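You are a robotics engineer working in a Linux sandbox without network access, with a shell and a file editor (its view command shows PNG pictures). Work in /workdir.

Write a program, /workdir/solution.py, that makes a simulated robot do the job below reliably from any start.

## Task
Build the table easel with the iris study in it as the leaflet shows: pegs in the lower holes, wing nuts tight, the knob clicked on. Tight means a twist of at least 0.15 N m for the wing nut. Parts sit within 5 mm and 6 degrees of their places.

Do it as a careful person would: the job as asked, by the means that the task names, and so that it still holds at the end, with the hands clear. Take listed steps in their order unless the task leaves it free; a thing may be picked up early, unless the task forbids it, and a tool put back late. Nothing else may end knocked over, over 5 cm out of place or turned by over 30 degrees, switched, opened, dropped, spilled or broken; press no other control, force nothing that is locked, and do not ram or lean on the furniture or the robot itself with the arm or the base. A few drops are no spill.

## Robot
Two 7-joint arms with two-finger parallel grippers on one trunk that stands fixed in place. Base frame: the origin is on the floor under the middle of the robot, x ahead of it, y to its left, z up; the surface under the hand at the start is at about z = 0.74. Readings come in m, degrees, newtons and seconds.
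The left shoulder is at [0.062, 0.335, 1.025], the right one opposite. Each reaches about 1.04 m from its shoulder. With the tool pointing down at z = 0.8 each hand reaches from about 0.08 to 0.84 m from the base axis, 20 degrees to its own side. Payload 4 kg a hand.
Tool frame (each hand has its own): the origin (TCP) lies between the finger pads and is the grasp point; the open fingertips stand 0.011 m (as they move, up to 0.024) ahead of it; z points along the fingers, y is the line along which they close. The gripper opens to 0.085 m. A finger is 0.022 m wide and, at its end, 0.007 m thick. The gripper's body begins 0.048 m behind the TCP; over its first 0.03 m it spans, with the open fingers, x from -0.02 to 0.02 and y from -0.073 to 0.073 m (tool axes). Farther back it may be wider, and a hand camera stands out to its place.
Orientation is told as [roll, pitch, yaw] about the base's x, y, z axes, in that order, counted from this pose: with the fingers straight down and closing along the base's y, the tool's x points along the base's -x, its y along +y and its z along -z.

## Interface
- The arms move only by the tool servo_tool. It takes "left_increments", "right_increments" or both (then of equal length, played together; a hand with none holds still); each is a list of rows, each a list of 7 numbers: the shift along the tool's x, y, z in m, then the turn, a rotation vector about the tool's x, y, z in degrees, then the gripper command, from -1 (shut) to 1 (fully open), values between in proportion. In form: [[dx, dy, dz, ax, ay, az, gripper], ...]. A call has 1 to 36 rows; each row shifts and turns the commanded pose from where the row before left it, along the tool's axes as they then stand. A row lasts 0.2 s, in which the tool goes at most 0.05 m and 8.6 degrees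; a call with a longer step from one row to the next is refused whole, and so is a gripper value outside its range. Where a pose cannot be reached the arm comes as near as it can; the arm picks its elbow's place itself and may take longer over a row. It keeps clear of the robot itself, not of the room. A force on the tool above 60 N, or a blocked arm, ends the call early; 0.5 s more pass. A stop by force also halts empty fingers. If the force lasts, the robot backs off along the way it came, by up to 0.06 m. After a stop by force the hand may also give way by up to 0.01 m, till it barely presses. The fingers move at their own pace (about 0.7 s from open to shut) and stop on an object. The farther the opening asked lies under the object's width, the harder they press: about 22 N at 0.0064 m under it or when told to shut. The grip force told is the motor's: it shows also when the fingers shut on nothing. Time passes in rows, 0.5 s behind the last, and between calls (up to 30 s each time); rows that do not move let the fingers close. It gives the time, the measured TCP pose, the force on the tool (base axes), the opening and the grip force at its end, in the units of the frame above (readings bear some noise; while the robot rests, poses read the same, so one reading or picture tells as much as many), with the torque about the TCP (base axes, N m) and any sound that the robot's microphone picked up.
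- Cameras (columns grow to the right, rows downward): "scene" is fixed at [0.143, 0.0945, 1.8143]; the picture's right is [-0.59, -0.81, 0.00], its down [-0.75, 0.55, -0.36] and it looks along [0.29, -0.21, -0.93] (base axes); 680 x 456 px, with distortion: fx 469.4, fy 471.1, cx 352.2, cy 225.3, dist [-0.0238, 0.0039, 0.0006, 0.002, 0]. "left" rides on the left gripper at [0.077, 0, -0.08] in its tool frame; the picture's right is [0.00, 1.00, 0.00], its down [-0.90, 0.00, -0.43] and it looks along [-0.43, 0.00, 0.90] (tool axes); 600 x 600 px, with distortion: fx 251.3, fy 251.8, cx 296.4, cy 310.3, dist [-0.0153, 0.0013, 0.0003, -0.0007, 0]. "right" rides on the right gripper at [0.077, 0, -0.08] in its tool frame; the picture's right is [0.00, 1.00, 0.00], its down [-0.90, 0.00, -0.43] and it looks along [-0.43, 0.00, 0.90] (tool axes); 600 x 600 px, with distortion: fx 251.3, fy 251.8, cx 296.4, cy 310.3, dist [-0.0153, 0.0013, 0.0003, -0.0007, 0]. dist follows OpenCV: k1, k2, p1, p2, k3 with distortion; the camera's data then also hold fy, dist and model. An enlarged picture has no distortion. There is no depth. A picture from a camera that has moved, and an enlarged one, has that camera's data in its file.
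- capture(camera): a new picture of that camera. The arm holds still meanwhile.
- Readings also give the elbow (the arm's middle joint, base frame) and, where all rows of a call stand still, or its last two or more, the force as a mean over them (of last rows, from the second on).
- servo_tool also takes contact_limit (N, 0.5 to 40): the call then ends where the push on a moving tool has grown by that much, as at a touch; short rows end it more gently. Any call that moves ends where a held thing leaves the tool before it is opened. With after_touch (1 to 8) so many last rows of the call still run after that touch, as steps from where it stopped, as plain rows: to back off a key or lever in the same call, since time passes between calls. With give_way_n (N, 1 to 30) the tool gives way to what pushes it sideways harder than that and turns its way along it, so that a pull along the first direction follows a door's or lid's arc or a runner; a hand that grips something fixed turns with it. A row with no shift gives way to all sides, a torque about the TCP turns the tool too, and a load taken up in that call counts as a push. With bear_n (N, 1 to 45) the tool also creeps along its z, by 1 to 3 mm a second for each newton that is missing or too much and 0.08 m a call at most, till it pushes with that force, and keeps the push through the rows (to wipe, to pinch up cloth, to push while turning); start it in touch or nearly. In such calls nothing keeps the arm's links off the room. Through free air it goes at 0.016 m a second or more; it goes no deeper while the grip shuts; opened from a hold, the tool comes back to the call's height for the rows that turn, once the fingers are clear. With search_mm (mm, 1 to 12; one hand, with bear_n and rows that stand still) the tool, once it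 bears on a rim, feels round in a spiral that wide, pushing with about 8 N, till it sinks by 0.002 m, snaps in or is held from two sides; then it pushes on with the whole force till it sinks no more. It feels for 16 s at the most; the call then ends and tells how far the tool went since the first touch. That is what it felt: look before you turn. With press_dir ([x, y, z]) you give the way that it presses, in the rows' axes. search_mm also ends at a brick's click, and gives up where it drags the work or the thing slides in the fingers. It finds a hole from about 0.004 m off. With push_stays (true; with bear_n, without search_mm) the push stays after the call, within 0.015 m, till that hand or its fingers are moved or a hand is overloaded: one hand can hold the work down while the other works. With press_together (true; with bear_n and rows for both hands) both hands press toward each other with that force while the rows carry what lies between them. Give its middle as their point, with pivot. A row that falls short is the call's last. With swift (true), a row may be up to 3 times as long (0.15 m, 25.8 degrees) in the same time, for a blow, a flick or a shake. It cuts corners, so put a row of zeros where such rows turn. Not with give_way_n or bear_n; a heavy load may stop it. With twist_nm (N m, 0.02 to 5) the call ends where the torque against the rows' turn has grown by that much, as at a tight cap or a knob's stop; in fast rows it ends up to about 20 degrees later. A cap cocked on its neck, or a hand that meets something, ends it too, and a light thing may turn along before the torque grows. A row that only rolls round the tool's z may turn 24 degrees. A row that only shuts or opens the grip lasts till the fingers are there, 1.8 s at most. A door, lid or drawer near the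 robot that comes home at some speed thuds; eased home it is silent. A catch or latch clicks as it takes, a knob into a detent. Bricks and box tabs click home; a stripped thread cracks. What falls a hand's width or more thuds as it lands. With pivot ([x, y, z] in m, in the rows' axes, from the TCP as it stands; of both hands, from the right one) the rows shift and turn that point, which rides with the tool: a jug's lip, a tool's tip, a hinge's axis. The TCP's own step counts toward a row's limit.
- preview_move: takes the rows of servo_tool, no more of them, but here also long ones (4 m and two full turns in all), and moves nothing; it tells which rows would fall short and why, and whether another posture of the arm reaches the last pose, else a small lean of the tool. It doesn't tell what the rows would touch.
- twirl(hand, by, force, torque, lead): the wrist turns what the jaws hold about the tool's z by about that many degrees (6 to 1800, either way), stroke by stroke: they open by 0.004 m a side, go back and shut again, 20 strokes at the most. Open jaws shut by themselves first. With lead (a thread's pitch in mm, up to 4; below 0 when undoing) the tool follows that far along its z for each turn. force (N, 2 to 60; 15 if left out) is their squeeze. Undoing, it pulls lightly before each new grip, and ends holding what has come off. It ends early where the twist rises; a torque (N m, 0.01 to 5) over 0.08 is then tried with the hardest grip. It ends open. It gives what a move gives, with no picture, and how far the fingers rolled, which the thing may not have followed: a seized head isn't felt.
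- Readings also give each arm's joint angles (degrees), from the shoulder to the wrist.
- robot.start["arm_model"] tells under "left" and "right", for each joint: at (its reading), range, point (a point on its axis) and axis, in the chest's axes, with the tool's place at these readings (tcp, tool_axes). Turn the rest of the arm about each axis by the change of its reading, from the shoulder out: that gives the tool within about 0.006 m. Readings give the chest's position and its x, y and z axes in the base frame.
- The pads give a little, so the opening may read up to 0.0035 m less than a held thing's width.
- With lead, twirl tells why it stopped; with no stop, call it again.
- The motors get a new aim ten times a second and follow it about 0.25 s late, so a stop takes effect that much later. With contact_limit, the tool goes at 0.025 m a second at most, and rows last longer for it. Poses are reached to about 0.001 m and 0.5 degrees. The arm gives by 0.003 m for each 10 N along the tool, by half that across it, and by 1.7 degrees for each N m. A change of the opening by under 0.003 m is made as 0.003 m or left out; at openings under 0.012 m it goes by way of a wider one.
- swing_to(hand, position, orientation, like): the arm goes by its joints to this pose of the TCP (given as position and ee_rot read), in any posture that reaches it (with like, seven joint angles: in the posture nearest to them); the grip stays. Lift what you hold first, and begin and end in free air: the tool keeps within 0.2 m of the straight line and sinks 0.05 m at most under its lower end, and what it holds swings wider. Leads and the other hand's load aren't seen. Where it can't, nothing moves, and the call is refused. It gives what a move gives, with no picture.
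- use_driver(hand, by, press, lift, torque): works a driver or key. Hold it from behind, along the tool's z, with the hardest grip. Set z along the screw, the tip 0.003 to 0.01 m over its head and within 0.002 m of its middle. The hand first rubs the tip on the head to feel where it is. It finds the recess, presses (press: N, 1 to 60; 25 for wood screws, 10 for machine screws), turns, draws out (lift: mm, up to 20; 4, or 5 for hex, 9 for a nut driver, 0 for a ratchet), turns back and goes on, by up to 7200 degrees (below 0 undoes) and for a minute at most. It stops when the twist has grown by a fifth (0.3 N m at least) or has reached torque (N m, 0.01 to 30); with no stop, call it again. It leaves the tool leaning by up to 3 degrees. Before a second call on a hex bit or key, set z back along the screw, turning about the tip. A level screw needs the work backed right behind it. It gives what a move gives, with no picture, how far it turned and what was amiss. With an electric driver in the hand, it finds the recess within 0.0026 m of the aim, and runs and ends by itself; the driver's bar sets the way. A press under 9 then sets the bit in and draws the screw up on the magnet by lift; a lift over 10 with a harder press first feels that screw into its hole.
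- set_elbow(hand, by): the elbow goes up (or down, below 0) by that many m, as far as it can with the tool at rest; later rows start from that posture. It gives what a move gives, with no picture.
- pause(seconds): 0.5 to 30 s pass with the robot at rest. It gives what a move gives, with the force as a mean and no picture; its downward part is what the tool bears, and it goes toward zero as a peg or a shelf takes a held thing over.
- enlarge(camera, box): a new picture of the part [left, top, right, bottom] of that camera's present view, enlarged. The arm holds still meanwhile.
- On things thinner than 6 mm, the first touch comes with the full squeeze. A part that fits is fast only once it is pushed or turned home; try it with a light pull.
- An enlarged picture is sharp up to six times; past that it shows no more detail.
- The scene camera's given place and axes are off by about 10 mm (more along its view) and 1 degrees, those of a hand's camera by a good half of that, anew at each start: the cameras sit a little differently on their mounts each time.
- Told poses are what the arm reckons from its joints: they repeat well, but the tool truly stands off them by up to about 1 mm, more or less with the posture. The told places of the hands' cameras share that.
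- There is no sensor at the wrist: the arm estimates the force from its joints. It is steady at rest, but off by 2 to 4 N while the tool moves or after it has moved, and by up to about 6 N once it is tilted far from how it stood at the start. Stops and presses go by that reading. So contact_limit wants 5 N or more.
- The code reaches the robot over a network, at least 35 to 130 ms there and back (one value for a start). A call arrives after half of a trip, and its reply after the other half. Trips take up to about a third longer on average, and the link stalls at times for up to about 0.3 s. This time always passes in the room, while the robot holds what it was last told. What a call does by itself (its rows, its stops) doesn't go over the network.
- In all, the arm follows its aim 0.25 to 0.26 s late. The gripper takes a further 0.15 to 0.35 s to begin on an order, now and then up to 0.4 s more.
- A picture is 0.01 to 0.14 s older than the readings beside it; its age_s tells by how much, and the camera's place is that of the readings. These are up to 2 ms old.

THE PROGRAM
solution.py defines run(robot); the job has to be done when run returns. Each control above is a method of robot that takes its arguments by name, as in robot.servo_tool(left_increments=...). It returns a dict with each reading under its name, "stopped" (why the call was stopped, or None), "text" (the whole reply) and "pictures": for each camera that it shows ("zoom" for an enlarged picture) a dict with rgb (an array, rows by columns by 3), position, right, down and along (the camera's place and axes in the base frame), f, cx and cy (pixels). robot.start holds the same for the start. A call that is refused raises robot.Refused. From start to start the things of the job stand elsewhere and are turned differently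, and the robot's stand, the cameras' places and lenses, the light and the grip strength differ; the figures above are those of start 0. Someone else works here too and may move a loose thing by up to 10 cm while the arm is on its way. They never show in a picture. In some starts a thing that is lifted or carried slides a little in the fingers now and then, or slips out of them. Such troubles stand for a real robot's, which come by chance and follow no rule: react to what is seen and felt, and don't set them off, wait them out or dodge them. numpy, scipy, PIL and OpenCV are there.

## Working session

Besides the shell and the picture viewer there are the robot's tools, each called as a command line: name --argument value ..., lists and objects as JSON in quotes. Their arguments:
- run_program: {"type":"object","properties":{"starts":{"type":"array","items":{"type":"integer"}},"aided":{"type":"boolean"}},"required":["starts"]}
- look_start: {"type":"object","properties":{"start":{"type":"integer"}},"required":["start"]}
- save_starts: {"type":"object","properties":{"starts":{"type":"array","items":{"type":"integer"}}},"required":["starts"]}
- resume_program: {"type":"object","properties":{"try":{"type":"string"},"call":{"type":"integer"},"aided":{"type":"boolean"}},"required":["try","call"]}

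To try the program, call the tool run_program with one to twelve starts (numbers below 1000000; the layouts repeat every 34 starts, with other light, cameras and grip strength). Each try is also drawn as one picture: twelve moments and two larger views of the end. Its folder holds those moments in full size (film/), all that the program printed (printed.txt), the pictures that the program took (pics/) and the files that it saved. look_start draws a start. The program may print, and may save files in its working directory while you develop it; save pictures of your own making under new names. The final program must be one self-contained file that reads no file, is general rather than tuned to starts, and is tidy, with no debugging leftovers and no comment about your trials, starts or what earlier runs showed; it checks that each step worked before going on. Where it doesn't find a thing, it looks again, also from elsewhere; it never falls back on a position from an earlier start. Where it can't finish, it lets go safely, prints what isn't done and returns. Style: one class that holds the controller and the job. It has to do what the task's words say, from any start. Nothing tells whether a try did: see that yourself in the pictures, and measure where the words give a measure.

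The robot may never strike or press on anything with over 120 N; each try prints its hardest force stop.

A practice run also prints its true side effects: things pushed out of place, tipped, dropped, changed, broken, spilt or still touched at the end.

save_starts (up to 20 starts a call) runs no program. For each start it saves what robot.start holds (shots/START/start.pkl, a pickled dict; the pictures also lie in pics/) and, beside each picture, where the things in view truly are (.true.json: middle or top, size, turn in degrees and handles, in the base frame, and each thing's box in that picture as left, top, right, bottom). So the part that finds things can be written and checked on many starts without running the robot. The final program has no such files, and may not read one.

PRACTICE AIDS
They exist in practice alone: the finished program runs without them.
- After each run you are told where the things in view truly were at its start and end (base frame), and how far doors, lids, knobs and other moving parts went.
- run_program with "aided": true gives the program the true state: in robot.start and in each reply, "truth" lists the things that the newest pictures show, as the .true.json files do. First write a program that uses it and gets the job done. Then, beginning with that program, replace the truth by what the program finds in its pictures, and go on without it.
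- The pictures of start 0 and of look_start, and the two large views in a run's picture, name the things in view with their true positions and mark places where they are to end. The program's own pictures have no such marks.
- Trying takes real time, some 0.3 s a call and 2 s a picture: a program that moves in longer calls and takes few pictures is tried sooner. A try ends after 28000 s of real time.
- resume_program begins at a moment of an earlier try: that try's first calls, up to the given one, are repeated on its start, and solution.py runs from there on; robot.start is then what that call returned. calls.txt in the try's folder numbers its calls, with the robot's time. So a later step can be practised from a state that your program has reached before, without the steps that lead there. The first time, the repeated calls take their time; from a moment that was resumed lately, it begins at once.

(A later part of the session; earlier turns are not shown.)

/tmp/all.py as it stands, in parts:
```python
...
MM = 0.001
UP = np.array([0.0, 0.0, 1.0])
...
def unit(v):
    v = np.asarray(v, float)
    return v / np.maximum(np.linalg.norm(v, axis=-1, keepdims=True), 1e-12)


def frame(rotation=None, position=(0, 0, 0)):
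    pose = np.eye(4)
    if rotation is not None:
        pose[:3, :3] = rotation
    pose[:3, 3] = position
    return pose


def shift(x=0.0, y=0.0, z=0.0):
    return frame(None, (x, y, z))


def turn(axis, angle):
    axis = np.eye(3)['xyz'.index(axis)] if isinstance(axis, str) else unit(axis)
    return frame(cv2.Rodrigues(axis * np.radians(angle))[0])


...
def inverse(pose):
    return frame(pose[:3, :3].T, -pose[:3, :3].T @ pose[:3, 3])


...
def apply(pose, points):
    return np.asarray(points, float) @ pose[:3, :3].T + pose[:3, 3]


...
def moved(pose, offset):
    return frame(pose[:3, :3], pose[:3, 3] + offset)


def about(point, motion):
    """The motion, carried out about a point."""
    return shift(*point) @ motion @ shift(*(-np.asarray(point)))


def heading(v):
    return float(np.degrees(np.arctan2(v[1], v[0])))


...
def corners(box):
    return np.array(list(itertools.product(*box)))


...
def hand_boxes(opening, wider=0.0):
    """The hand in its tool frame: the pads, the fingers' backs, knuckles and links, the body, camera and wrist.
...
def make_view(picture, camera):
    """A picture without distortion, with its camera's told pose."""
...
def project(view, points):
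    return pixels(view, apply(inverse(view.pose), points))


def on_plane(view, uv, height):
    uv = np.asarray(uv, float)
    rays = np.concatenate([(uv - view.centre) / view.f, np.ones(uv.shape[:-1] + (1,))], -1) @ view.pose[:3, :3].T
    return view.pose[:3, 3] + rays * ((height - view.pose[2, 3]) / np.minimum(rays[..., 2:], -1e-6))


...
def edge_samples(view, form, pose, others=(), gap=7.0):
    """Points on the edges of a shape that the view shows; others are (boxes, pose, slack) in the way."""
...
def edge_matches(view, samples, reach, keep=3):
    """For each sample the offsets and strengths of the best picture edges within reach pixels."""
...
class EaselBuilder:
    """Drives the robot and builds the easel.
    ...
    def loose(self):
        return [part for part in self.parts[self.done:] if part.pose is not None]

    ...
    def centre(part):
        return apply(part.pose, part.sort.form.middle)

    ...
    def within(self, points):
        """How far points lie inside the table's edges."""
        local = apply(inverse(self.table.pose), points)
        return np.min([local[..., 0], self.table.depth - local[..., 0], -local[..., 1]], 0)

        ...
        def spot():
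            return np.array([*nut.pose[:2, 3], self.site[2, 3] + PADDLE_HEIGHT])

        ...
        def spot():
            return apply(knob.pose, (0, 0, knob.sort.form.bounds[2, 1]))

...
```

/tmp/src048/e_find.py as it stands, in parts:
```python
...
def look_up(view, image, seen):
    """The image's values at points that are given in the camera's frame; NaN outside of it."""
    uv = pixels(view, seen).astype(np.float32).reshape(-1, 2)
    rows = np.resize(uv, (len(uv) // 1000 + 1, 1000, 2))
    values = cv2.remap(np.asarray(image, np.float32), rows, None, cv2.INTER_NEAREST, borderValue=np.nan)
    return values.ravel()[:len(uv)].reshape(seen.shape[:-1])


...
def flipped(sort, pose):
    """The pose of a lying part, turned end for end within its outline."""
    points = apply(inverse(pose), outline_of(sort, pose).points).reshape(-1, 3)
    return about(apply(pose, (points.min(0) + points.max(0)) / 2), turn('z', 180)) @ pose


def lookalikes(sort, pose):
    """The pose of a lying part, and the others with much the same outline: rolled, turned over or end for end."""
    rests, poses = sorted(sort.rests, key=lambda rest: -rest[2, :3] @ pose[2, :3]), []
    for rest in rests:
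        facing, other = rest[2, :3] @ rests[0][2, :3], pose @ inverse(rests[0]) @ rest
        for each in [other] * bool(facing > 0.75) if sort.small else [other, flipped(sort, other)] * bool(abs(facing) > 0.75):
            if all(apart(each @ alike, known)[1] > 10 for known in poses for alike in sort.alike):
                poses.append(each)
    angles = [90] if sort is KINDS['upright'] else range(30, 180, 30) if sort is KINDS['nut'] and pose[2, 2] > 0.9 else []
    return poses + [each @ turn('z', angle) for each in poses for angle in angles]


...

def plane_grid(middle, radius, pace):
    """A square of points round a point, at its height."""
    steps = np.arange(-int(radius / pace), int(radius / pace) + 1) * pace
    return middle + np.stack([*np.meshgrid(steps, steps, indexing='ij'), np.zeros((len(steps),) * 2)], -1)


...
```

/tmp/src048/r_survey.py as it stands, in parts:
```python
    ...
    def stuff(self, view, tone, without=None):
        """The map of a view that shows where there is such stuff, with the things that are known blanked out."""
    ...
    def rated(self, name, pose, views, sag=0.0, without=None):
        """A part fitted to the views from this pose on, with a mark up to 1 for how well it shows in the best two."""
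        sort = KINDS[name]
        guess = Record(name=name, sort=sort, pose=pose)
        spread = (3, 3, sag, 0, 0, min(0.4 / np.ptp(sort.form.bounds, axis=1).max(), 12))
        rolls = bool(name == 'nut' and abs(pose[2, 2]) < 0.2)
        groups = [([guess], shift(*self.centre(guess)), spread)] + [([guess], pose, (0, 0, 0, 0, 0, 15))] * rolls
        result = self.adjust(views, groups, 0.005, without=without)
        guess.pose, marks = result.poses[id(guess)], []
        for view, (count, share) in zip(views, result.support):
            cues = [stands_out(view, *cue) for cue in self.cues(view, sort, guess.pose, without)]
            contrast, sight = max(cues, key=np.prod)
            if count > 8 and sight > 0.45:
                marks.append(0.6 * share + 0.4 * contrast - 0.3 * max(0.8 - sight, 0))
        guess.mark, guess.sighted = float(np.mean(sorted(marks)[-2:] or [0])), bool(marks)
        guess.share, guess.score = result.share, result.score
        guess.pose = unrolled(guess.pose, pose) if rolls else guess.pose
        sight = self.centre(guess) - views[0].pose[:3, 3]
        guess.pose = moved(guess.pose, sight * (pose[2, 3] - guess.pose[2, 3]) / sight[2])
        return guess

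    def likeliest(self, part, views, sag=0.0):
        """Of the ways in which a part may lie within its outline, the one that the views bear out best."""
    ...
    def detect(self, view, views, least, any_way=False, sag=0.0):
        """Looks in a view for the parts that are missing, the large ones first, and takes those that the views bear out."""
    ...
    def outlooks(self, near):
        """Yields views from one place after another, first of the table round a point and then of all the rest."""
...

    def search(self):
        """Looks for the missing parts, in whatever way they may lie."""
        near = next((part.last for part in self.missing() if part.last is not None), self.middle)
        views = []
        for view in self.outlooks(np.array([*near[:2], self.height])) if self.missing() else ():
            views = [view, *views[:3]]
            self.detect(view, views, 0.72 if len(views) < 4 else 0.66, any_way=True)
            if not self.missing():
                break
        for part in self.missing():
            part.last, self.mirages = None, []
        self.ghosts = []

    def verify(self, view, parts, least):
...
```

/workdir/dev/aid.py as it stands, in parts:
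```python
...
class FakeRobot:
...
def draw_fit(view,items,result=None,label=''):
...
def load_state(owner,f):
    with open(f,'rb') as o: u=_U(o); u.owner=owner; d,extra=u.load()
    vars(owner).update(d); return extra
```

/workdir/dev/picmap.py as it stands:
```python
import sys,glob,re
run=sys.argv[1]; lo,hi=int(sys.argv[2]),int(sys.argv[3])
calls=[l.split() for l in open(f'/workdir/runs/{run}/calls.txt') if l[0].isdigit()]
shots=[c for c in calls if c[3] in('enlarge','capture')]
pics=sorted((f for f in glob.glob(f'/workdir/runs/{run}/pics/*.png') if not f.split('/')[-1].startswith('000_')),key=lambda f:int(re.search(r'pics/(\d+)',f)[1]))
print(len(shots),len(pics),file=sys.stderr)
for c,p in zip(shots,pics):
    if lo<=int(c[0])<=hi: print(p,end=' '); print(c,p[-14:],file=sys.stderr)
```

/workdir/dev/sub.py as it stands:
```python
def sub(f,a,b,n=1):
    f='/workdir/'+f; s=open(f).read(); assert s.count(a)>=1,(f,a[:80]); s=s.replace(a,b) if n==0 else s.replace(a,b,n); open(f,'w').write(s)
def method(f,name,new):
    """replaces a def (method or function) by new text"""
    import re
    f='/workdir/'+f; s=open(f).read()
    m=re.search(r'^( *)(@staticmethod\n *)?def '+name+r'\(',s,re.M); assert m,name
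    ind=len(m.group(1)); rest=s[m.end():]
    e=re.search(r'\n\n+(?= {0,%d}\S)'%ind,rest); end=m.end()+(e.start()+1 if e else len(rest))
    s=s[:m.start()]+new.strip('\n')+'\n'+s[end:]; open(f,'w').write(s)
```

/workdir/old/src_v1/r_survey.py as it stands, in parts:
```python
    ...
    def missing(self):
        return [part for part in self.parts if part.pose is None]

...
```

```bash
cd /workdir; cat > /tmp/p1.py <<'EOF'
exec(open('/workdir/dev/sub.py').read())
sub('src/e_find.py','''def plane_grid(middle''','''def covering(form, views, stuffs, near, floor, random):
    """A pose round a point, however tilted, in which a shape covers much stuff and little else in the views' maps."""
    size, maps = np.ptp(form.bounds, axis=1), [np.nan_to_num(2 * stuff - 1) for stuff in stuffs]
    dots = np.concatenate([corners(np.linspace(box[:, 0] + MM, box[:, 1] - MM, 4, axis=1))
                           for box in form.hull if np.ptp(box, axis=1).min() > 0.009]) - form.middle

    def shown(points):
        return [np.nan_to_num(look_up(view, each, apply(inverse(view.pose), points))) for view, each in zip(views, maps)]

    places = near + random.uniform(-0.12, 0.12, (200000, 3))
    places = places[np.argsort(-sum(shown(places)) * (places[:, 2] > floor))[:3000]]
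    turns = Rotation.random(len(places), random_state=random)
    for pace in np.geomspace(0.012, 0.001, 25):
        axes = turns.as_matrix()
        points = places[:, None] + dots @ axes.swapaxes(1, 2)
        areas = [np.abs(unit(near - view.pose[:3, 3]) @ axes) @ (size.min() / size) for view in views]
        scores = sum(area * values.mean(1) for area, values in zip(areas, shown(points)))
        best = np.repeat(np.argsort(np.maximum(floor - points[..., 2].min(1), 0) / 0.01 - scores)[:100], 15)
        pose = frame(axes[best[0]], places[best[0]]) @ shift(*-form.middle)
        steps = random.normal(0, pace, (2, len(best), 3)) * random.uniform(size=(len(best), 1))
        places, turns = places[best] + steps[0], turns[best] * Rotation.from_rotvec(2 * steps[1] * size / size.prod() ** (2 / 3))
    return pose


def plane_grid(middle''')
sub('src/r_survey.py','''    def search(self):
        """Looks for the missing parts, in whatever way they may lie."""
        near = next((part.last for part in self.missing() if part.last is not None), self.middle)
        views = []
        for view in self.outlooks(np.array([*near[:2], self.height])) if self.missing() else ():
            views = [view, *views[:3]]
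            self.detect(view, views, 0.72 if len(views) < 4 else 0.66, any_way=True)
            if not self.missing():
                break
        for part in self.missing():
            part.last, self.mirages = None, []
        self.ghosts = []
''','''    def stray_stuff(self, view):
        """The spot on the table at which a view shows most wood that no part explains, and how much it shows there."""
        points = plane_grid(self.middle + 0.012 * UP, 0.75, 0.004)
        found = np.nan_to_num(look_up(view, self.stuff(view, 'light'), apply(inverse(view.pose), points)))
        found = ndimage.uniform_filter(ndimage.grey_erosion(found * (self.within(points) > 0), 3), 25)
        return Record(spot=points.reshape(-1, 3)[found.argmax()], amount=found.max())

    def find_propped(self, part, views, near):
        """Finds a large part round a point, where it may lie on others or lean against them."""
        sort, guesses = part.sort, []
        stuffs = [self.stuff(view, sort.tone) for view in views]
        for _ in range(4):
            pose = covering(sort.form, views, stuffs, near, self.height, self.random)
            for axis, angle in itertools.product('xyz', (0, 90, 180, 270)):
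                spin = about(sort.form.middle, turn(axis, angle))
                if np.abs(np.abs(spin[:3, :3]) @ np.ptp(sort.form.bounds, axis=1) - np.ptp(sort.form.bounds, axis=1)).max() < 0.025 and (angle or axis == 'x'):
                    guesses.append(self.rated(part.name, pose @ spin, views))
        return guesses

    def search(self):
        """Looks for the missing parts, in whatever way they may lie."""
        near = next((part.last for part in self.missing() if part.last is not None), self.middle)
        views = []
        for view in self.outlooks(np.array([*near[:2], self.height])) if self.missing() else ():
            views = [view, *views[:3]]
            self.detect(view, views, 0.72 if len(views) < 4 else 0.66, any_way=True)
            if not self.missing():
                break
        for part in self.missing():
            part.last, self.mirages = None, []
        self.ghosts = []
''')
EOF
python3 /tmp/p1.py
for a in "24 96 132" "30 30 67" "31 147 183" "32 188 223"; do set -- $a; python3 dev/picmap.py 047_start$1 $2 $3 2>&1 >/dev/null | sed 's/.*\] //' | tr '\n' ' '; echo; done; grep -n "RESULT upright" runs/047_start32/printed.txt; grep -n "^With\|DROP" runs/048_start64/printed.txt | head -5; ls runs/048_start64/*.pkl | head -20 | tr '\n' ' '; python3 dev/picmap.py 048_start64 60 130 2>&1 >/dev/null | sed "s/\['\([0-9]*\)'.*\] /\1:/" | tr '\n' ' '
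```

```text
214 214 s/113_left.png s/115_zoom.png s/118_zoom.png s/121_zoom.png s/123_zoom.png s/124_zoom.png s/125_zoom.png s/126_zoom.png s/127_zoom.png s/128_zoom.png s/129_zoom.png s/130_zoom.png s/133_zoom.png s/135_zoom.png s/137_zoom.png s/140_zoom.png s/144_zoom.png s/147_zoom.png s/149_zoom.png s/151_zoom.png /152_scene.png 
267 267 /038_right.png s/043_zoom.png s/047_zoom.png s/049_zoom.png s/052_zoom.png s/053_zoom.png s/054_zoom.png s/055_zoom.png s/057_zoom.png s/058_zoom.png s/059_zoom.png s/060_zoom.png s/063_zoom.png s/066_zoom.png s/068_zoom.png s/070_zoom.png s/073_zoom.png s/075_zoom.png s/077_zoom.png s/082_zoom.png /083_scene.png 
174 174 s/171_left.png s/173_zoom.png s/176_zoom.png s/179_zoom.png s/181_zoom.png s/182_zoom.png s/183_zoom.png s/184_zoom.png s/185_zoom.png s/186_zoom.png s/187_zoom.png s/188_zoom.png s/190_zoom.png s/193_zoom.png s/195_zoom.png s/197_zoom.png s/199_zoom.png s/204_zoom.png s/206_zoom.png s/208_zoom.png /209_scene.png 
294 294 /214_right.png s/217_zoom.png s/220_zoom.png s/222_zoom.png s/224_zoom.png s/225_zoom.png s/226_zoom.png s/227_zoom.png s/228_zoom.png s/229_zoom.png s/231_zoom.png s/232_zoom.png s/234_zoom.png s/236_zoom.png s/238_zoom.png s/240_zoom.png s/244_zoom.png s/246_zoom.png s/248_zoom.png s/250_zoom.png /251_scene.png 
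207:[627 #340] RESULT upright up [1. 0. 0.] err [ 1.89  0.13 25.  ] ([0.502, 0.001, 0.774], -24.0, 108)
372:[1095 #607] RESULT upright up [ 1. -0. -0.] err [4.59 0.38 6.  ] ([0.482, -0.306, 0.755], -79.0, 94)
24:With 0 parts in place: the foot slipped out of the fingers.
76:With 0 parts in place: the sole is not where it was.
112:With 0 parts in place: the sole is not to be found.
147:With 0 parts in place: the sole is not to be found.
183:With 0 parts in place: the sole is not to be found.
runs/048_start64/state112.pkl runs/048_start64/state148.pkl runs/048_start64/state182.pkl runs/048_start64/state20.pkl runs/048_start64/state215.pkl runs/048_start64/state29.pkl runs/048_start64/state78.pkl runs/048_start64/state94.pkl 104 104 60:s/073_zoom.png 62:s/075_zoom.png 64:s/077_zoom.png 66:s/080_zoom.png 67:s/081_zoom.png 73:s/088_zoom.png 78:s/094_zoom.png 81:s/097_zoom.png 82:s/098_zoom.png 89:s/107_zoom.png 94:s/112_zoom.png 98:s/117_zoom.png 99:s/118_zoom.png 105:s/125_zoom.png 112:s/133_zoom.png 113:s/134_left.png 115:s/136_zoom.png 118:s/140_zoom.png 122:s/144_zoom.png 124:s/147_zoom.png 125:s/148_zoom.png 126:s/149_zoom.png 127:s/150_zoom.png 128:s/151_zoom.png 129:s/152_zoom.png 130:s/153_zoom.png 
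```

```bash
cd /workdir; cat > /tmp/p2.py <<'EOF'
exec(open('/workdir/dev/sub.py').read())
sub('src/e_find.py','''        facing, other = rest[2, :3] @ rests[0][2, :3], pose @ inverse(rests[0]) @ rest
        for each in [other] * bool(facing > 0.75) if sort.small else [other, flipped(sort, other)] * bool(abs(facing) > 0.75):
''','''        facing = rest[2, :3] @ rests[0][2, :3]
        others = [rest] * bool(facing > 0.75) if sort.small else [rest, flipped(sort, rest)] * bool(abs(facing) > 0.75)
        for each in (pose @ inverse(rests[0]) @ other for other in others):
''')
sub('src/e_find.py','''def lookalikes(sort''','''def laid_flat(sort, pose, floor):
    """The pose nearest to this one in which a part rests on the floor."""
    rest = max(sort.rests, key=lambda rest: rest[2, :3] @ pose[2, :3])
    place = pose @ inverse(rest)
    return shift(*apply(pose, sort.form.middle)[:2], floor) @ turn('z', heading(place[:3, 0] + np.cross(place[:3, 1], UP))) @ rest


def is_propped(sort, pose):
    return not sort.small and max(rest[2, :3] @ pose[2, :3] for rest in sort.rests) < 0.9999


def lookalikes(sort''')
sub('src/r_survey.py','''        spread = (3, 3, sag, 0, 0, min(0.4 / np.ptp(sort.form.bounds, axis=1).max(), 12))
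''','''        propped = is_propped(sort, pose)
        spread = (3, 3, 3, 4, 4, 4) if propped else (3, 3, sag, 0, 0, min(0.4 / np.ptp(sort.form.bounds, axis=1).max(), 12))
''')
sub('src/r_survey.py','''        guess.pose = moved(guess.pose, sight * (pose[2, 3] - guess.pose[2, 3]) / sight[2])
''','''        guess.pose = moved(guess.pose, sight * (pose[2, 3] - guess.pose[2, 3]) / sight[2] * (not propped))
''')
method('src/r_survey.py','find_propped','''
    def find_propped(self, part, views, near):
        """Finds a large part round a point, where it may lie on others or lean against them."""
        poses, part.pose, guesses = [part.pose] * (part.pose is not None), None, []
        stuffs = [self.stuff(view, part.sort.tone) for view in views]
        poses += [covering(part.sort.form, views, stuffs, near, self.height, self.random) for _ in range(4)]
        for part.pose in poses:
            guesses.append(self.likeliest(part, views))
        part.pose = laid_flat(part.sort, max(guesses, key=lambda guess: guess.score).pose, self.height)
        guesses.append(self.likeliest(part, views))
        best = max(guesses, key=lambda guess: guess.score * (1 if is_propped(part.sort, guess.pose) else 1.15))
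        part.pose = best.pose if best.mark > 0.6 else None
        return guesses
''')
EOF
python3 /tmp/p2.py
cat > dev/proptest.py <<'EOF'
import os
exec(open('/workdir/dev/load.py').read())
from PIL import Image
def view_of(b,f):
    d=json.load(open(f[:-4]+'.json')); d['rgb']=np.array(Image.open(f).convert('RGB'))
    v=make_view(d,'x')
    if np.linalg.norm(v.told[:3,3]-b.scene.told[:3,3])<.01: v.hand=None; v.pose=v.told@b.scene_mount; return v
    return v
def hand_view(b,f,hand):
    v=view_of(b,f); v.hand=hand; v.pose=v.told@hand.mount; v.tool=v.told@inverse(hand.camera); v.blockers=[(hand_boxes(.085)[:9],v.tool,0.)]; return v
def views_of(b,run,c0,c1):
    import re
    calls=[l.split() for l in open(f'/workdir/runs/{run}/calls.txt') if l[0].isdigit()]
    shots=[c for c in calls if c[3] in('enlarge','capture')]
    pics=sorted((f for f in glob.glob(f'/workdir/runs/{run}/pics/*.png') if not f.split('/')[-1].startswith('000_')),key=lambda f:int(re.search(r'pics/(\d+)',f)[1]))
    out=[]
    for c,p in zip(shots,pics):
        if c0<=int(c[0])<=c1:
            t=' '.join(c)
            out.append((int(c[0]),p,t))
    return out
if __name__=='__main__':
    print(views_of(None,'047_start24',96,110))
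EOF
python3 dev/proptest.py; sed -n 1,12p runs/047_start24/calls.txt; ls runs/047_start32/drop* runs/047_start30/drop* runs/047_start31/drop* | tr '\n' ' '; sed -n 1,48p dev/aid.py
```

```text
[(97, '/workdir/runs/047_start24/pics/113_left.png', '97 174.1 s capture'), (99, '/workdir/runs/047_start24/pics/115_zoom.png', '99 177.9 s enlarge'), (102, '/workdir/runs/047_start24/pics/118_zoom.png', '102 182.8 s enlarge'), (104, '/workdir/runs/047_start24/pics/121_zoom.png', '104 186.2 s enlarge'), (106, '/workdir/runs/047_start24/pics/123_zoom.png', '106 190.9 s enlarge'), (107, '/workdir/runs/047_start24/pics/124_zoom.png', '107 191.8 s enlarge'), (108, '/workdir/runs/047_start24/pics/125_zoom.png', '108 192.7 s enlarge'), (109, '/workdir/runs/047_start24/pics/126_zoom.png', '109 193.8 s enlarge'), (110, '/workdir/runs/047_start24/pics/127_zoom.png', '110 194.9 s enlarge')]
1 2.7 s servo_tool
2 6.0 s servo_tool
3 6.1 s capture
4 6.4 s enlarge
5 6.6 s enlarge
6 6.8 s enlarge
7 10.0 s servo_tool
8 10.2 s enlarge
9 13.4 s servo_tool
10 13.6 s enlarge
11 17.0 s servo_tool
12 17.2 s enlarge
runs/047_start30/drop113.pkl runs/047_start30/drop232.pkl runs/047_start30/drop244.pkl runs/047_start30/drop328.pkl runs/047_start30/drop373.pkl runs/047_start30/drop446.pkl runs/047_start30/drop492.pkl runs/047_start30/drop538.pkl runs/047_start30/drop66.pkl runs/047_start31/drop111.pkl runs/047_start31/drop136.pkl runs/047_start31/drop182.pkl runs/047_start31/drop228.pkl runs/047_start31/drop272.pkl runs/047_start31/drop29.pkl runs/047_start31/drop346.pkl runs/047_start31/drop393.pkl runs/047_start31/drop41.pkl runs/047_start31/drop52.pkl runs/047_start31/drop66.pkl runs/047_start31/drop84.pkl runs/047_start31/drop96.pkl runs/047_start32/drop131.pkl runs/047_start32/drop167.pkl runs/047_start32/drop178.pkl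 runs/047_start32/drop222.pkl runs/047_start32/drop266.pkl runs/047_start32/drop30.pkl runs/047_start32/drop339.pkl runs/047_start32/drop385.pkl runs/047_start32/drop466.pkl runs/047_start32/drop515.pkl runs/047_start32/drop562.pkl runs/047_start32/drop606.pkl runs/047_start32/drop650.pkl runs/047_start32/drop66.pkl runs/047_start32/drop77.pkl runs/047_start32/drop94.pkl 
# ---- dev aids
import json,pickle,time,os
TRUE_NAMES={'weighted easel sole':'sole','easel foot':'foot','easel upright':'upright','ledge peg':'peg','picture ledge':'ledge','top rail':'rail','easel mast':'mast','iris study':'study','picture clamp':'clamp','brush trough':'trough','wing nut':'nut','mast knob':'knob'}
def true_things(s):
    t={}
    for c in ('scene','left','right'):
        for k in json.load(open(f'/workdir/shots/{s}/pics/000_{c}.true.json'))['things']:
            t[(k['name'],tuple(k['centre']))]=k
    return list(t.values())
def true_pose(k):
    n=TRUE_NAMES[k['name']]; R=turn('z',k['yaw'])
    if k['tilt']>45: R=R@(turn('y',-90) if n=='mast' else turn('x',-90 if n=='upright' else 90))
    T=R.copy(); T[:3,3]=np.array(k['centre'])-R[:3,:3]@KINDS[n].form.middle
    T[2,3]+=.74+.006*(n=='study')-apply(T,corners(KINDS[n].form.bounds))[:,2].min()
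    return n,T
def true_parts(s):
    return [Record(name=n,sort=KINDS[n],pose=T,step=None) for n,T in map(true_pose,true_things(s))]
class FakeRobot:
    class Refused(Exception): pass
    def __init__(s,n): s.start=pickle.load(open(f'/workdir/shots/{n}/start.pkl','rb'))
def tdesc(T):
    return f"({T[0,3]:.3f},{T[1,3]:.3f},{T[2,3]:.3f}) tilt {np.degrees(np.arccos(np.clip(-T[2,2],-1,1))):.0f} dir {heading(T[:3,2]):.0f} camup {T[2,0]:.1f}"
def draw_fit(view,items,result=None,label=''):
    im=view.image[:,:,::-1].copy()
    for form,T,oth in items:
        s=edge_samples(view,form,T,oth,gap=5)
        if not len(s.uv): continue
        off,st=edge_matches(view,s,2); ok=((np.abs(off)<1.5)&(st>0)).any(1)
        for u,k in zip(s.uv,ok): cv2.circle(im,tuple(np.round(u*16).astype(int)),14,(0,255,0) if k else (255,0,255),-1,cv2.LINE_AA,4)
    cv2.putText(im,label,(4,im.shape[0]-6),0,.5,(0,255,255),1)
    return im
class _P(pickle.Pickler):
    def persistent_id(s,o):
        if type(o) is Record:
            for k,v in KINDS.items():
                if o is v: return ('kind',k)
                if o is v.form: return ('form',k)
            for i,v in enumerate(LEAFLET):
                if o is v: return ('step',i)
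        if o is s.owner: return ('self',0)
class _U(pickle.Unpickler):
    def persistent_load(s,p): return {'kind':lambda k:KINDS[k],'form':lambda k:KINDS[k].form,'step':lambda i:LEAFLET[i],'self':lambda _:s.owner}[p[0]](p[1])
def dump_state(owner,f,extra=None):
    d={k:v for k,v in vars(owner).items() if k not in('robot','reply')}; d['reply']={k:v for k,v in owner.reply.items() if k not in('pictures','truth')}
    for v in [d.get('scene')]+[h.lens for h in d['hands']]:
        if hasattr(v,'slopes'): del v.slopes
    with open(f,'wb') as o: p=_P(o); p.owner=owner; p.dump((d,extra))
```

```bash
cd /workdir; cat >> dev/proptest.py <<'EOF'
EOF
python3 - <<'EOF'
s=open('/workdir/dev/proptest.py').read()
s=s[:s.index("if __name__")]+'''def auto_view(b,f):
    v=view_of(b,f)
    if hasattr(v,'hand'): return v
    best=None
    for h in b.hands:
        v=hand_view(b,f,h); tot=0
        for p in b.loose():
            if not p.sort.small:
                s=edge_samples(v,p.sort.form,p.pose)
                if len(s.uv)>5: off,st=edge_matches(v,s,2); tot+=((np.abs(off)<1.5)&(st>0)).any(1).sum()
        if best is None or tot>best[0]: best=tot,v
    return best[1]
CASES=[('047_start24','drop131',97,104,'trough',(.47,.09,.76)),('047_start30','drop66',31,42,'ledge',(.89,-.19,.76)),('047_start31','drop182',148,157,'foot',(.57,.23,.76)),('047_start32','drop222',189,198,'foot',(.46,-.05,.76)),('048_start64','state78',30,42,'foot',None)]
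if __name__=='__main__':
  for k in map(int,sys.argv[1].split(',')):
    run,st,c0,c1,name,near=CASES[k]
    b=EaselBuilder(FakeRobot(int(run.split('start')[1])%34)); load_state(b,f'/workdir/runs/{run}/{st}.pkl')
    shots=views_of(b,run,c0,c1); print([(c,p[-14:]) for c,p,t in shots])
    views=[auto_view(b,p) for c,p,t in shots][:4]
    part=next(p for p in b.missing() if p.name==name)
    clues=[b.stray_stuff(v) for v in views]; print([(v.hand and v.hand.name,c.spot[:2].round(3),round(float(c.amount),3)) for v,c in zip(views,clues)])
    near=np.array(near) if near else max(clues,key=lambda c:c.amount).spot
    t=time.time(); gs=b.find_propped(part,views,near); print('time',time.time()-t)
    for g in gs: print('  ',b.centre(g),g.pose[2,:3],round(g.mark,2),round(g.share,2),round(g.score),is_propped(g.sort,g.pose))
    best=part.pose if part.pose is not None else max(gs,key=lambda g:g.score).pose
    ims=[]
    for v in views:
        im=draw_fit(v,[(part.sort.form,best,[])]); u=project(v,apply(best,part.sort.form.middle)).astype(int); r=int(.13*v.f/np.linalg.norm(best[:3,3]-v.pose[:3,3]))
        ims.append(cv2.warpAffine(im,np.array([[170/r,0,170-u[0]*170/r],[0,170/r,170-u[1]*170/r]]),(340,340)))
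    cv2.imwrite(f'/tmp/prop{k}.png',np.hstack(ims+[np.zeros_like(ims[0])]*(4-len(ims))))
'''
open('/workdir/dev/proptest.py','w').write(s)
EOF
export OMP_NUM_THREADS=1; (python3 dev/proptest.py 0,1,4 > /tmp/a.txt 2>&1 & python3 dev/proptest.py 2,3 > /tmp/b.txt 2>&1; wait); cat /tmp/a.txt /tmp/b.txt
```

```text
[(97, 's/113_left.png'), (99, 's/115_zoom.png'), (102, 's/118_zoom.png'), (104, 's/121_zoom.png')]
[('left', array([0.505, 0.12 ]), 0.189), (None, array([0.453, 0.04 ]), 0.137), ('left', array([0.505, 0.092]), 0.147), ('left', array([0.449, 0.036]), 0.121)]
time 2.545386552810669
   [0.3347 0.1715 0.789 ] [ 0.2178 -0.4213 -0.8804] 0.06 0.04 -174 True
   [0.3347 0.1707 0.7878] [-0.2407  0.4379 -0.8662] 0.06 0.05 -176 True
   [0.338  0.1702 0.7906] [ 0.2603 -0.4194 -0.8697] 0.07 0.05 -177 True
   [0.3377 0.1701 0.7902] [ 0.255  -0.4227 -0.8697] 0.08 0.05 -176 True
   [0.3339 0.1714 0.748 ] [ 0.  0. -1.] 0.08 0.03 -215 False
[(31, '/038_right.png'), (34, 's/043_zoom.png'), (37, 's/047_zoom.png'), (39, 's/049_zoom.png'), (41, 's/052_zoom.png'), (42, 's/053_zoom.png')]
[('right', array([ 0.885, -0.156]), 0.412), (None, array([ 0.905, -0.192]), 0.61), ('right', array([ 0.905, -0.188]), 0.607), ('right', array([ 0.905, -0.188]), 0.54)]
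time 2.7819550037384033
   [ 0.8992 -0.1843  0.7573] [ 0.0952 -0.0013  0.9955] 0.95 0.92 533 True
   [ 0.8992 -0.1843  0.7573] [ 0.0951 -0.0013  0.9955] 0.95 0.92 531 True
   [ 0.8992 -0.1843  0.7573] [ 0.0951 -0.0009  0.9955] 0.95 0.92 533 True
   [ 0.8992 -0.1843  0.7573] [ 0.0953 -0.0014  0.9955] 0.95 0.92 533 True
   [ 0.9019 -0.1837  0.748 ] [0. 0. 1.] 0.82 0.59 187 False
[(30, '/036_right.png'), (32, 's/039_zoom.png'), (34, 's/041_zoom.png'), (38, 's/047_zoom.png'), (40, 's/049_zoom.png'), (41, 's/050_zoom.png'), (42, 's/052_zoom.png')]
[('right', array([0.643, 0.2  ]), 0.419), (None, array([ 0.911, -0.2  ]), 0.539), ('left', array([0.639, 0.196]), 0.395), ('right', array([0.647, 0.2  ]), 0.328)]
time 3.256904125213623
   [ 0.8977 -0.1898  0.7732] [ 0.7649  0.0881 -0.6381] 0.47 0.46 5 True
   [ 0.9003 -0.1882  0.7633] [-0.9642 -0.0846  0.2515] 0.46 0.45 4 True
   [ 0.8985 -0.1878  0.7738] [-0.7335  0.0532  0.6776] 0.41 0.47 6 True
   [ 0.9008 -0.1916  0.7687] [-0.949  -0.0966  0.3   ] 0.44 0.4 0 True
   [ 0.897  -0.1876  0.755 ] [-1.  0.  0.] 0.27 0.33 -6 False
[(148, 's/171_left.png'), (150, 's/173_zoom.png'), (153, 's/176_zoom.png'), (155, 's/179_zoom.png'), (157, 's/181_zoom.png')]
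[('left', array([0.595, 0.219]), 0.368), (None, array([0.587, 0.215]), 0.265), ('left', array([0.587, 0.211]), 0.353), ('left', array([0.583, 0.207]), 0.414)]
time 4.016003131866455
   [0.5924 0.2023 0.7545] [-1.     -0.0034  0.0069] 0.83 0.87 251 False
   [0.5924 0.2022 0.7548] [-0.9999 -0.0035  0.0099] 0.83 0.89 258 False
   [0.5923 0.2023 0.7555] [-0.9999  0.0011  0.0107] 0.83 0.86 247 False
   [0.5923 0.1991 0.7663] [0.6039 0.035  0.7963] 0.14 0.14 -169 True
   [0.5923 0.2023 0.755 ] [-1.  0.  0.] 0.83 0.88 254 False
[(189, '/214_right.png'), (191, 's/217_zoom.png'), (194, 's/220_zoom.png'), (196, 's/222_zoom.png'), (198, 's/224_zoom.png')]
[('right', array([ 0.459, -0.034]), 0.34), (None, array([ 0.455, -0.034]), 0.381), ('left', array([ 0.459, -0.03 ]), 0.383), ('left', array([ 0.459, -0.034]), 0.337)]
time 3.9134678840637207
   [ 0.444  -0.0103  0.7551] [ 1.     -0.0022  0.0007] 0.87 0.92 264 False
   [ 0.444  -0.0103  0.7551] [ 1.     -0.0021  0.001 ] 0.87 0.92 264 False
   [ 0.444  -0.0103  0.7551] [ 1.     -0.0021  0.0008] 0.87 0.92 264 False
   [ 0.454  -0.01    0.7546] [-1.      0.0064 -0.0011] 0.64 0.76 181 False
   [ 0.444  -0.0103  0.755 ] [ 1. -0.  0.] 0.87 0.93 266 False
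```

```bash
cd /workdir; cat > /tmp/v.py <<'EOF'
import sys; sys.argv=['x']; __name__='t'
exec(open('/workdir/dev/proptest.py').read())
rows=[]
for k in (0,4):
    run,st,c0,c1,name,near=CASES[k]
    b=EaselBuilder(FakeRobot(int(run.split('start')[1])%34)); load_state(b,f'/workdir/runs/{run}/{st}.pkl')
    print([p.name for p in b.missing()])
    views=[auto_view(b,p) for c,p,t in views_of(b,run,c0,c1)][:4]; ims=[]
    for v in views:
        s=b.stuff(v,'light'); im=v.image[:,:,::-1].copy(); im[np.isnan(s)]//=3; im[...,1]=np.where(np.nan_to_num(s)>.5,255,im[...,1])
        ims.append(cv2.resize(im,(380,380)))
    rows.append(np.hstack(ims))
cv2.imwrite('/tmp/m.png',np.vstack(rows))
EOF
python3 /tmp/v.py
```

```text
['trough']
['foot']
```

View /tmp/m.png

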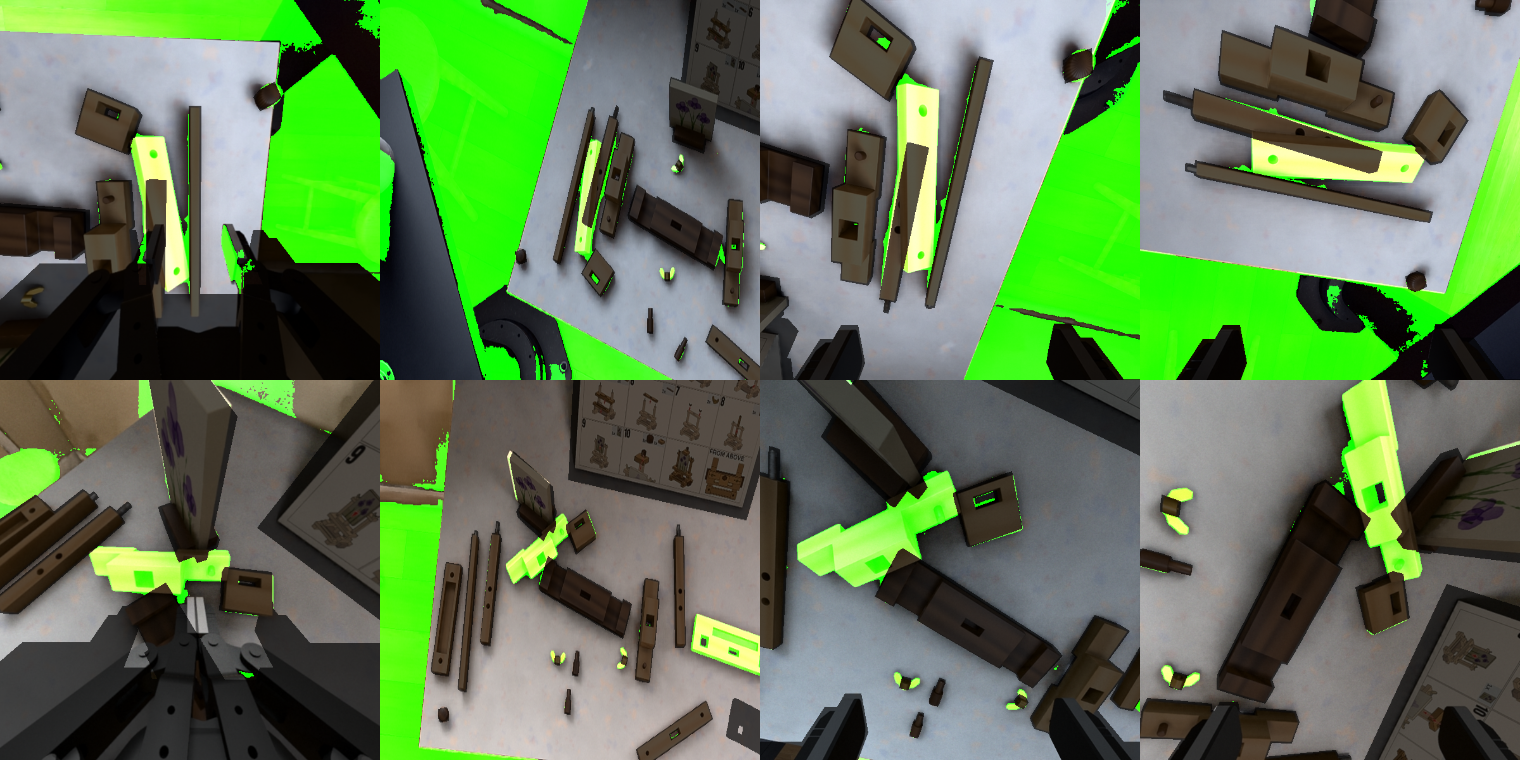

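```bash
cd /workdir; cat > /tmp/p3.py <<'EOF'
exec(open('/workdir/dev/sub.py').read())
method('src/r_survey.py','stray_stuff','''
    def stray_stuff(self, view, tone):
        """The map of a view that shows where there is such stuff over the table that no part explains."""
        spots = on_plane(view, np.indices(view.size).T, self.height)
        return np.where(self.within(spots) > 0.004, self.stuff(view, tone), np.nan)

    def clue(self, view):
        """How much wood that no part explains a view shows where it shows most, and that spot."""
        points = plane_grid(self.middle + 0.012 * UP, 0.75, 0.004)
        found = np.nan_to_num(look_up(view, self.stray_stuff(view, 'light'), apply(inverse(view.pose), points)))
        found = ndimage.uniform_filter(ndimage.grey_erosion(found, 3), 25)
        return Record(amount=found.max(), spot=points.reshape(-1, 3)[found.argmax()])
''')
sub('src/r_survey.py',"stuffs = [self.stuff(view, part.sort.tone) for view in views]","stuffs = [self.stray_stuff(view, part.sort.tone) for view in views]")
sub('dev/proptest.py',"b.stray_stuff(v)","b.clue(v)")
sub('dev/proptest.py',"'foot',None)]","'foot',(.63,.19,.76)),('047_start32','drop339',0,0,'upright',(.49,0,.76)),('047_start32','drop606',0,0,'upright',(.48,-.3,.76))]")
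sub('dev/proptest.py',"'state78'","'state29'")
sub('dev/proptest.py',"part=next(p for p in b.missing() if p.name==name)","part=next((p for p in b.missing() if p.name==name),None) or min((p for p in b.parts if p.name==name),key=lambda p:np.linalg.norm(b.centre(p)-near))\n    part.pose=None")
EOF
python3 /tmp/p3.py; grep -n "DROP upright" runs/047_start32/printed.txt; python3 dev/picmap.py 047_start32 325 340 2>&1 >/dev/null | sed "s/\['\([0-9]*\)'.*\] /\1:/" | tr '\n' ' '; python3 dev/picmap.py 047_start32 590 607 2>&1 >/dev/null | sed "s/\['\([0-9]*\)'.*\] /\1:/" | tr '\n' ' '; grep -n "^With" runs/048_start71/printed.txt | head; ls runs/048_start71/*.pkl | tail -8 | tr '\n' ' '
```

```text
185:[568 #304] DROP upright [0.49 0.01 0.85]
348:[1025 #572] DROP upright [ 0.48 -0.31  0.84]
294 294 325:s/359_zoom.png 327:s/361_zoom.png 329:s/363_zoom.png 333:s/368_zoom.png 335:s/370_zoom.png 337:s/372_zoom.png 339:s/374_zoom.png 340:/375_scene.png 294 294 591:s/634_zoom.png 593:s/636_zoom.png 595:s/638_zoom.png 597:s/640_zoom.png 599:s/642_zoom.png 601:s/644_zoom.png 604:s/647_zoom.png 606:s/649_zoom.png 607:/650_scene.png 230:With 10 parts in place: the nut sits askew in the fingers.
625:With 12 parts in place: the mast does not go through the sole.
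652:With 12 parts in place: the peg is not home.
693:With 12 parts in place: the mast did not come between the fingers.
713:With 12 parts in place: the mast slipped out of the fingers.
773:With 14 parts in place: the study is not seen in its seat.
831:With 13 parts in place: the study is not to be found.
886:With 13 parts in place: the study is not to be found.
943:With 13 parts in place: the study is not to be found.
runs/048_start71/state850.pkl runs/048_start71/state856.pkl runs/048_start71/state86.pkl runs/048_start71/state870.pkl runs/048_start71/state890.pkl runs/048_start71/state900.pkl runs/048_start71/state952.pkl runs/048_start71/state996.pkl 
```

```bash
cd /workdir; sed -n 770,776p runs/048_start71/printed.txt | cut -c1-160; python3 dev/picmap.py 048_start71 890 915 2>&1 >/dev/null | sed "s/\['\([0-9]*\)'.*\] /\1:/" | tr '\n' ' '; python3 - <<'EOF'
exec(open('/workdir/dev/sub.py').read())
sub('dev/proptest.py',"'drop339',0,0","'drop339',305,315")
sub('dev/proptest.py',"'drop606',0,0,'upright',(.48,-.3,.76))","'drop606',573,584,'upright',(.48,-.3,.76)),('048_start71','state952',894,912,'study',(.5,-.1,.9))")
EOF
export OMP_NUM_THREADS=1; (python3 dev/proptest.py 0,4 > /tmp/a.txt 2>&1 & python3 dev/proptest.py 5,6 > /tmp/b.txt 2>&1; wait); cat /tmp/a.txt /tmp/b.txt
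```

```text
[1741 #987]   push drive left 7.12 F [1.9 0.1 0.1]
[1741 #988]   meas drive off [-0.35  0.23  4.92] [ 0.09  0.44 -0.02] part [142.     0.87] mates [89.  1.] F [1.9 0.1 0.1]
[1745 #991]   seated False study [91.    0.34] [0. 0. 0.] [0. 0. 0.] true [0.69 2.35 4.38]
With 14 parts in place: the study is not seen in its seat.
[1745 #991] REVIEW
[1752 #996]   easel 1585 0.71 [ 0.03 -0.04 -0.05 -3.12  0.57 -0.5  -0.16 -0.27 -2.34  0.47]
[1752 #996]   seated False study [208.     0.23] [0. 0. 0.] [0. 0. 0.] true [0.59 1.96 4.55]
372 372 890:s/948_zoom.png 892:s/950_zoom.png 893:s/951_zoom.png 901:s/959_left.png 904:s/962_zoom.png 910:s/968_zoom.png 911:s/969_zoom.png [(97, 's/113_left.png'), (99, 's/115_zoom.png'), (102, 's/118_zoom.png'), (104, 's/121_zoom.png')]
[('left', array([0.505, 0.12 ]), 0.189), (None, array([0.453, 0.04 ]), 0.137), ('left', array([0.505, 0.092]), 0.147), ('left', array([0.449, 0.036]), 0.121)]
time 2.578662157058716
   [0.4942 0.0641 0.7571] [-0.0293  0.4237 -0.9053] 0.74 0.66 96 True
   [0.4942 0.0641 0.7569] [-0.0249  0.4492 -0.8931] 0.7 0.64 110 True
   [0.4942 0.0641 0.7572] [-0.0197  0.4808 -0.8766] 0.75 0.66 122 True
   [0.4939 0.0639 0.7571] [ 0.0039 -0.5996 -0.8003] 0.89 0.85 245 True
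   [0.4935 0.0645 0.748 ] [-0.  0. -1.] 0.61 0.6 70 False
[(30, '/036_right.png'), (32, 's/039_zoom.png'), (34, 's/041_zoom.png'), (38, 's/047_zoom.png'), (40, 's/049_zoom.png'), (41, 's/050_zoom.png'), (42, 's/052_zoom.png')]
[('right', array([0.643, 0.2  ]), 0.419), (None, array([0.647, 0.2  ]), 0.362), ('left', array([0.639, 0.196]), 0.395), ('right', array([0.647, 0.2  ]), 0.328)]
time 4.202770948410034
   [0.6669 0.2066 0.7726] [ 0.7139 -0.0462  0.6987] 0.68 0.75 224 True
   [0.6669 0.2066 0.7724] [ 0.7168 -0.0459  0.6958] 0.66 0.72 205 True
   [0.6668 0.2065 0.7716] [ 0.748  -0.0487  0.662 ] 0.59 0.61 138 True
   [0.667  0.2065 0.7716] [ 0.7379 -0.0438  0.6735] 0.6 0.63 149 True
   [0.6683 0.2084 0.755 ] [1. 0. 0.] 0.44 0.37 -15 False
[(305, 's/338_left.png'), (307, 's/340_zoom.png'), (310, 's/343_zoom.png'), (312, 's/346_zoom.png'), (314, 's/348_zoom.png'), (315, 's/349_zoom.png')]
[('left', array([0.479, 0.006]), 0.475), (None, array([0.475, 0.006]), 0.472), ('left', array([ 0.459, -0.034]), 0.457), ('left', array([ 0.459, -0.034]), 0.499)]
time 2.9243080615997314
   [0.457  0.006  0.7549] [-0.8164  0.5767 -0.0302] 0.32 0.18 -99 True
   [ 0.4354 -0.0024  0.7539] [0.8009 0.5965 0.0526] 0.3 0.18 -118 True
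   [ 0.4358 -0.0027  0.7557] [0.7997 0.5998 0.0264] 0.31 0.17 -125 True
   [0.457  0.0063 0.755 ] [ 0.7773 -0.6285 -0.0275] 0.3 0.19 -114 True
   [ 0.4344 -0.0018  0.7504] [-0.9999  0.0096 -0.0028] 0.28 0.19 -17 True
[(573, '/615_right.png'), (575, 's/617_zoom.png'), (578, 's/620_zoom.png'), (580, 's/622_zoom.png'), (582, 's/624_zoom.png'), (583, 's/625_zoom.png'), (584, 's/626_zoom.png')]
[('right', array([ 0.323, -0.37 ]), 0.081), (None, array([0.495, 0.03 ]), 0.135), ('right', array([ 0.475, -0.318]), 0.001), ('right', array([0.479, 0.022]), 0.137)]
time 2.5903284549713135
   [ 0.5301 -0.1371  0.8581] [-0.712   0.4928 -0.5001] 0.28 0.31 -10 True
   [ 0.5761 -0.2277  0.8964] [ 0.7519 -0.6109 -0.2477] 0.0 0.2 -25 True
   [ 0.513  -0.1153  0.8831] [ 0.2021 -0.5302  0.8234] 0.0 0.25 -8 True
   [ 0.5131 -0.1314  0.794 ] [0.8687 0.4479 0.2115] 0.0 0.29 26 True
   [ 0.5094 -0.1332  0.749 ] [1. 0. 0.] 0.0 0.3 63 False
```

```bash
cd /workdir; sed -i 's/for k in (0,4):/for k in (5,6):/; s/    print(\[p.name for p in b.missing()\])/    print([(p.name,p.pose is not None and b.centre(p)) for p in b.parts if p.name=="upright" or p.pose is None]); min((p for p in b.loose() if p.name==name),key=lambda p:np.linalg.norm(b.centre(p)-near)).pose=None/; s/b.stuff(v/b.stray_stuff(v/' /tmp/v.py; python3 /tmp/v.py
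```

```text
[('foot', False), ('upright', array([ 0.5043, -0.3346,  0.749 ])), ('upright', array([0.5001, 0.0009, 0.749 ]))]
[('upright', array([ 0.4774, -0.3064,  0.749 ])), ('upright', False), ('peg', False)]
```

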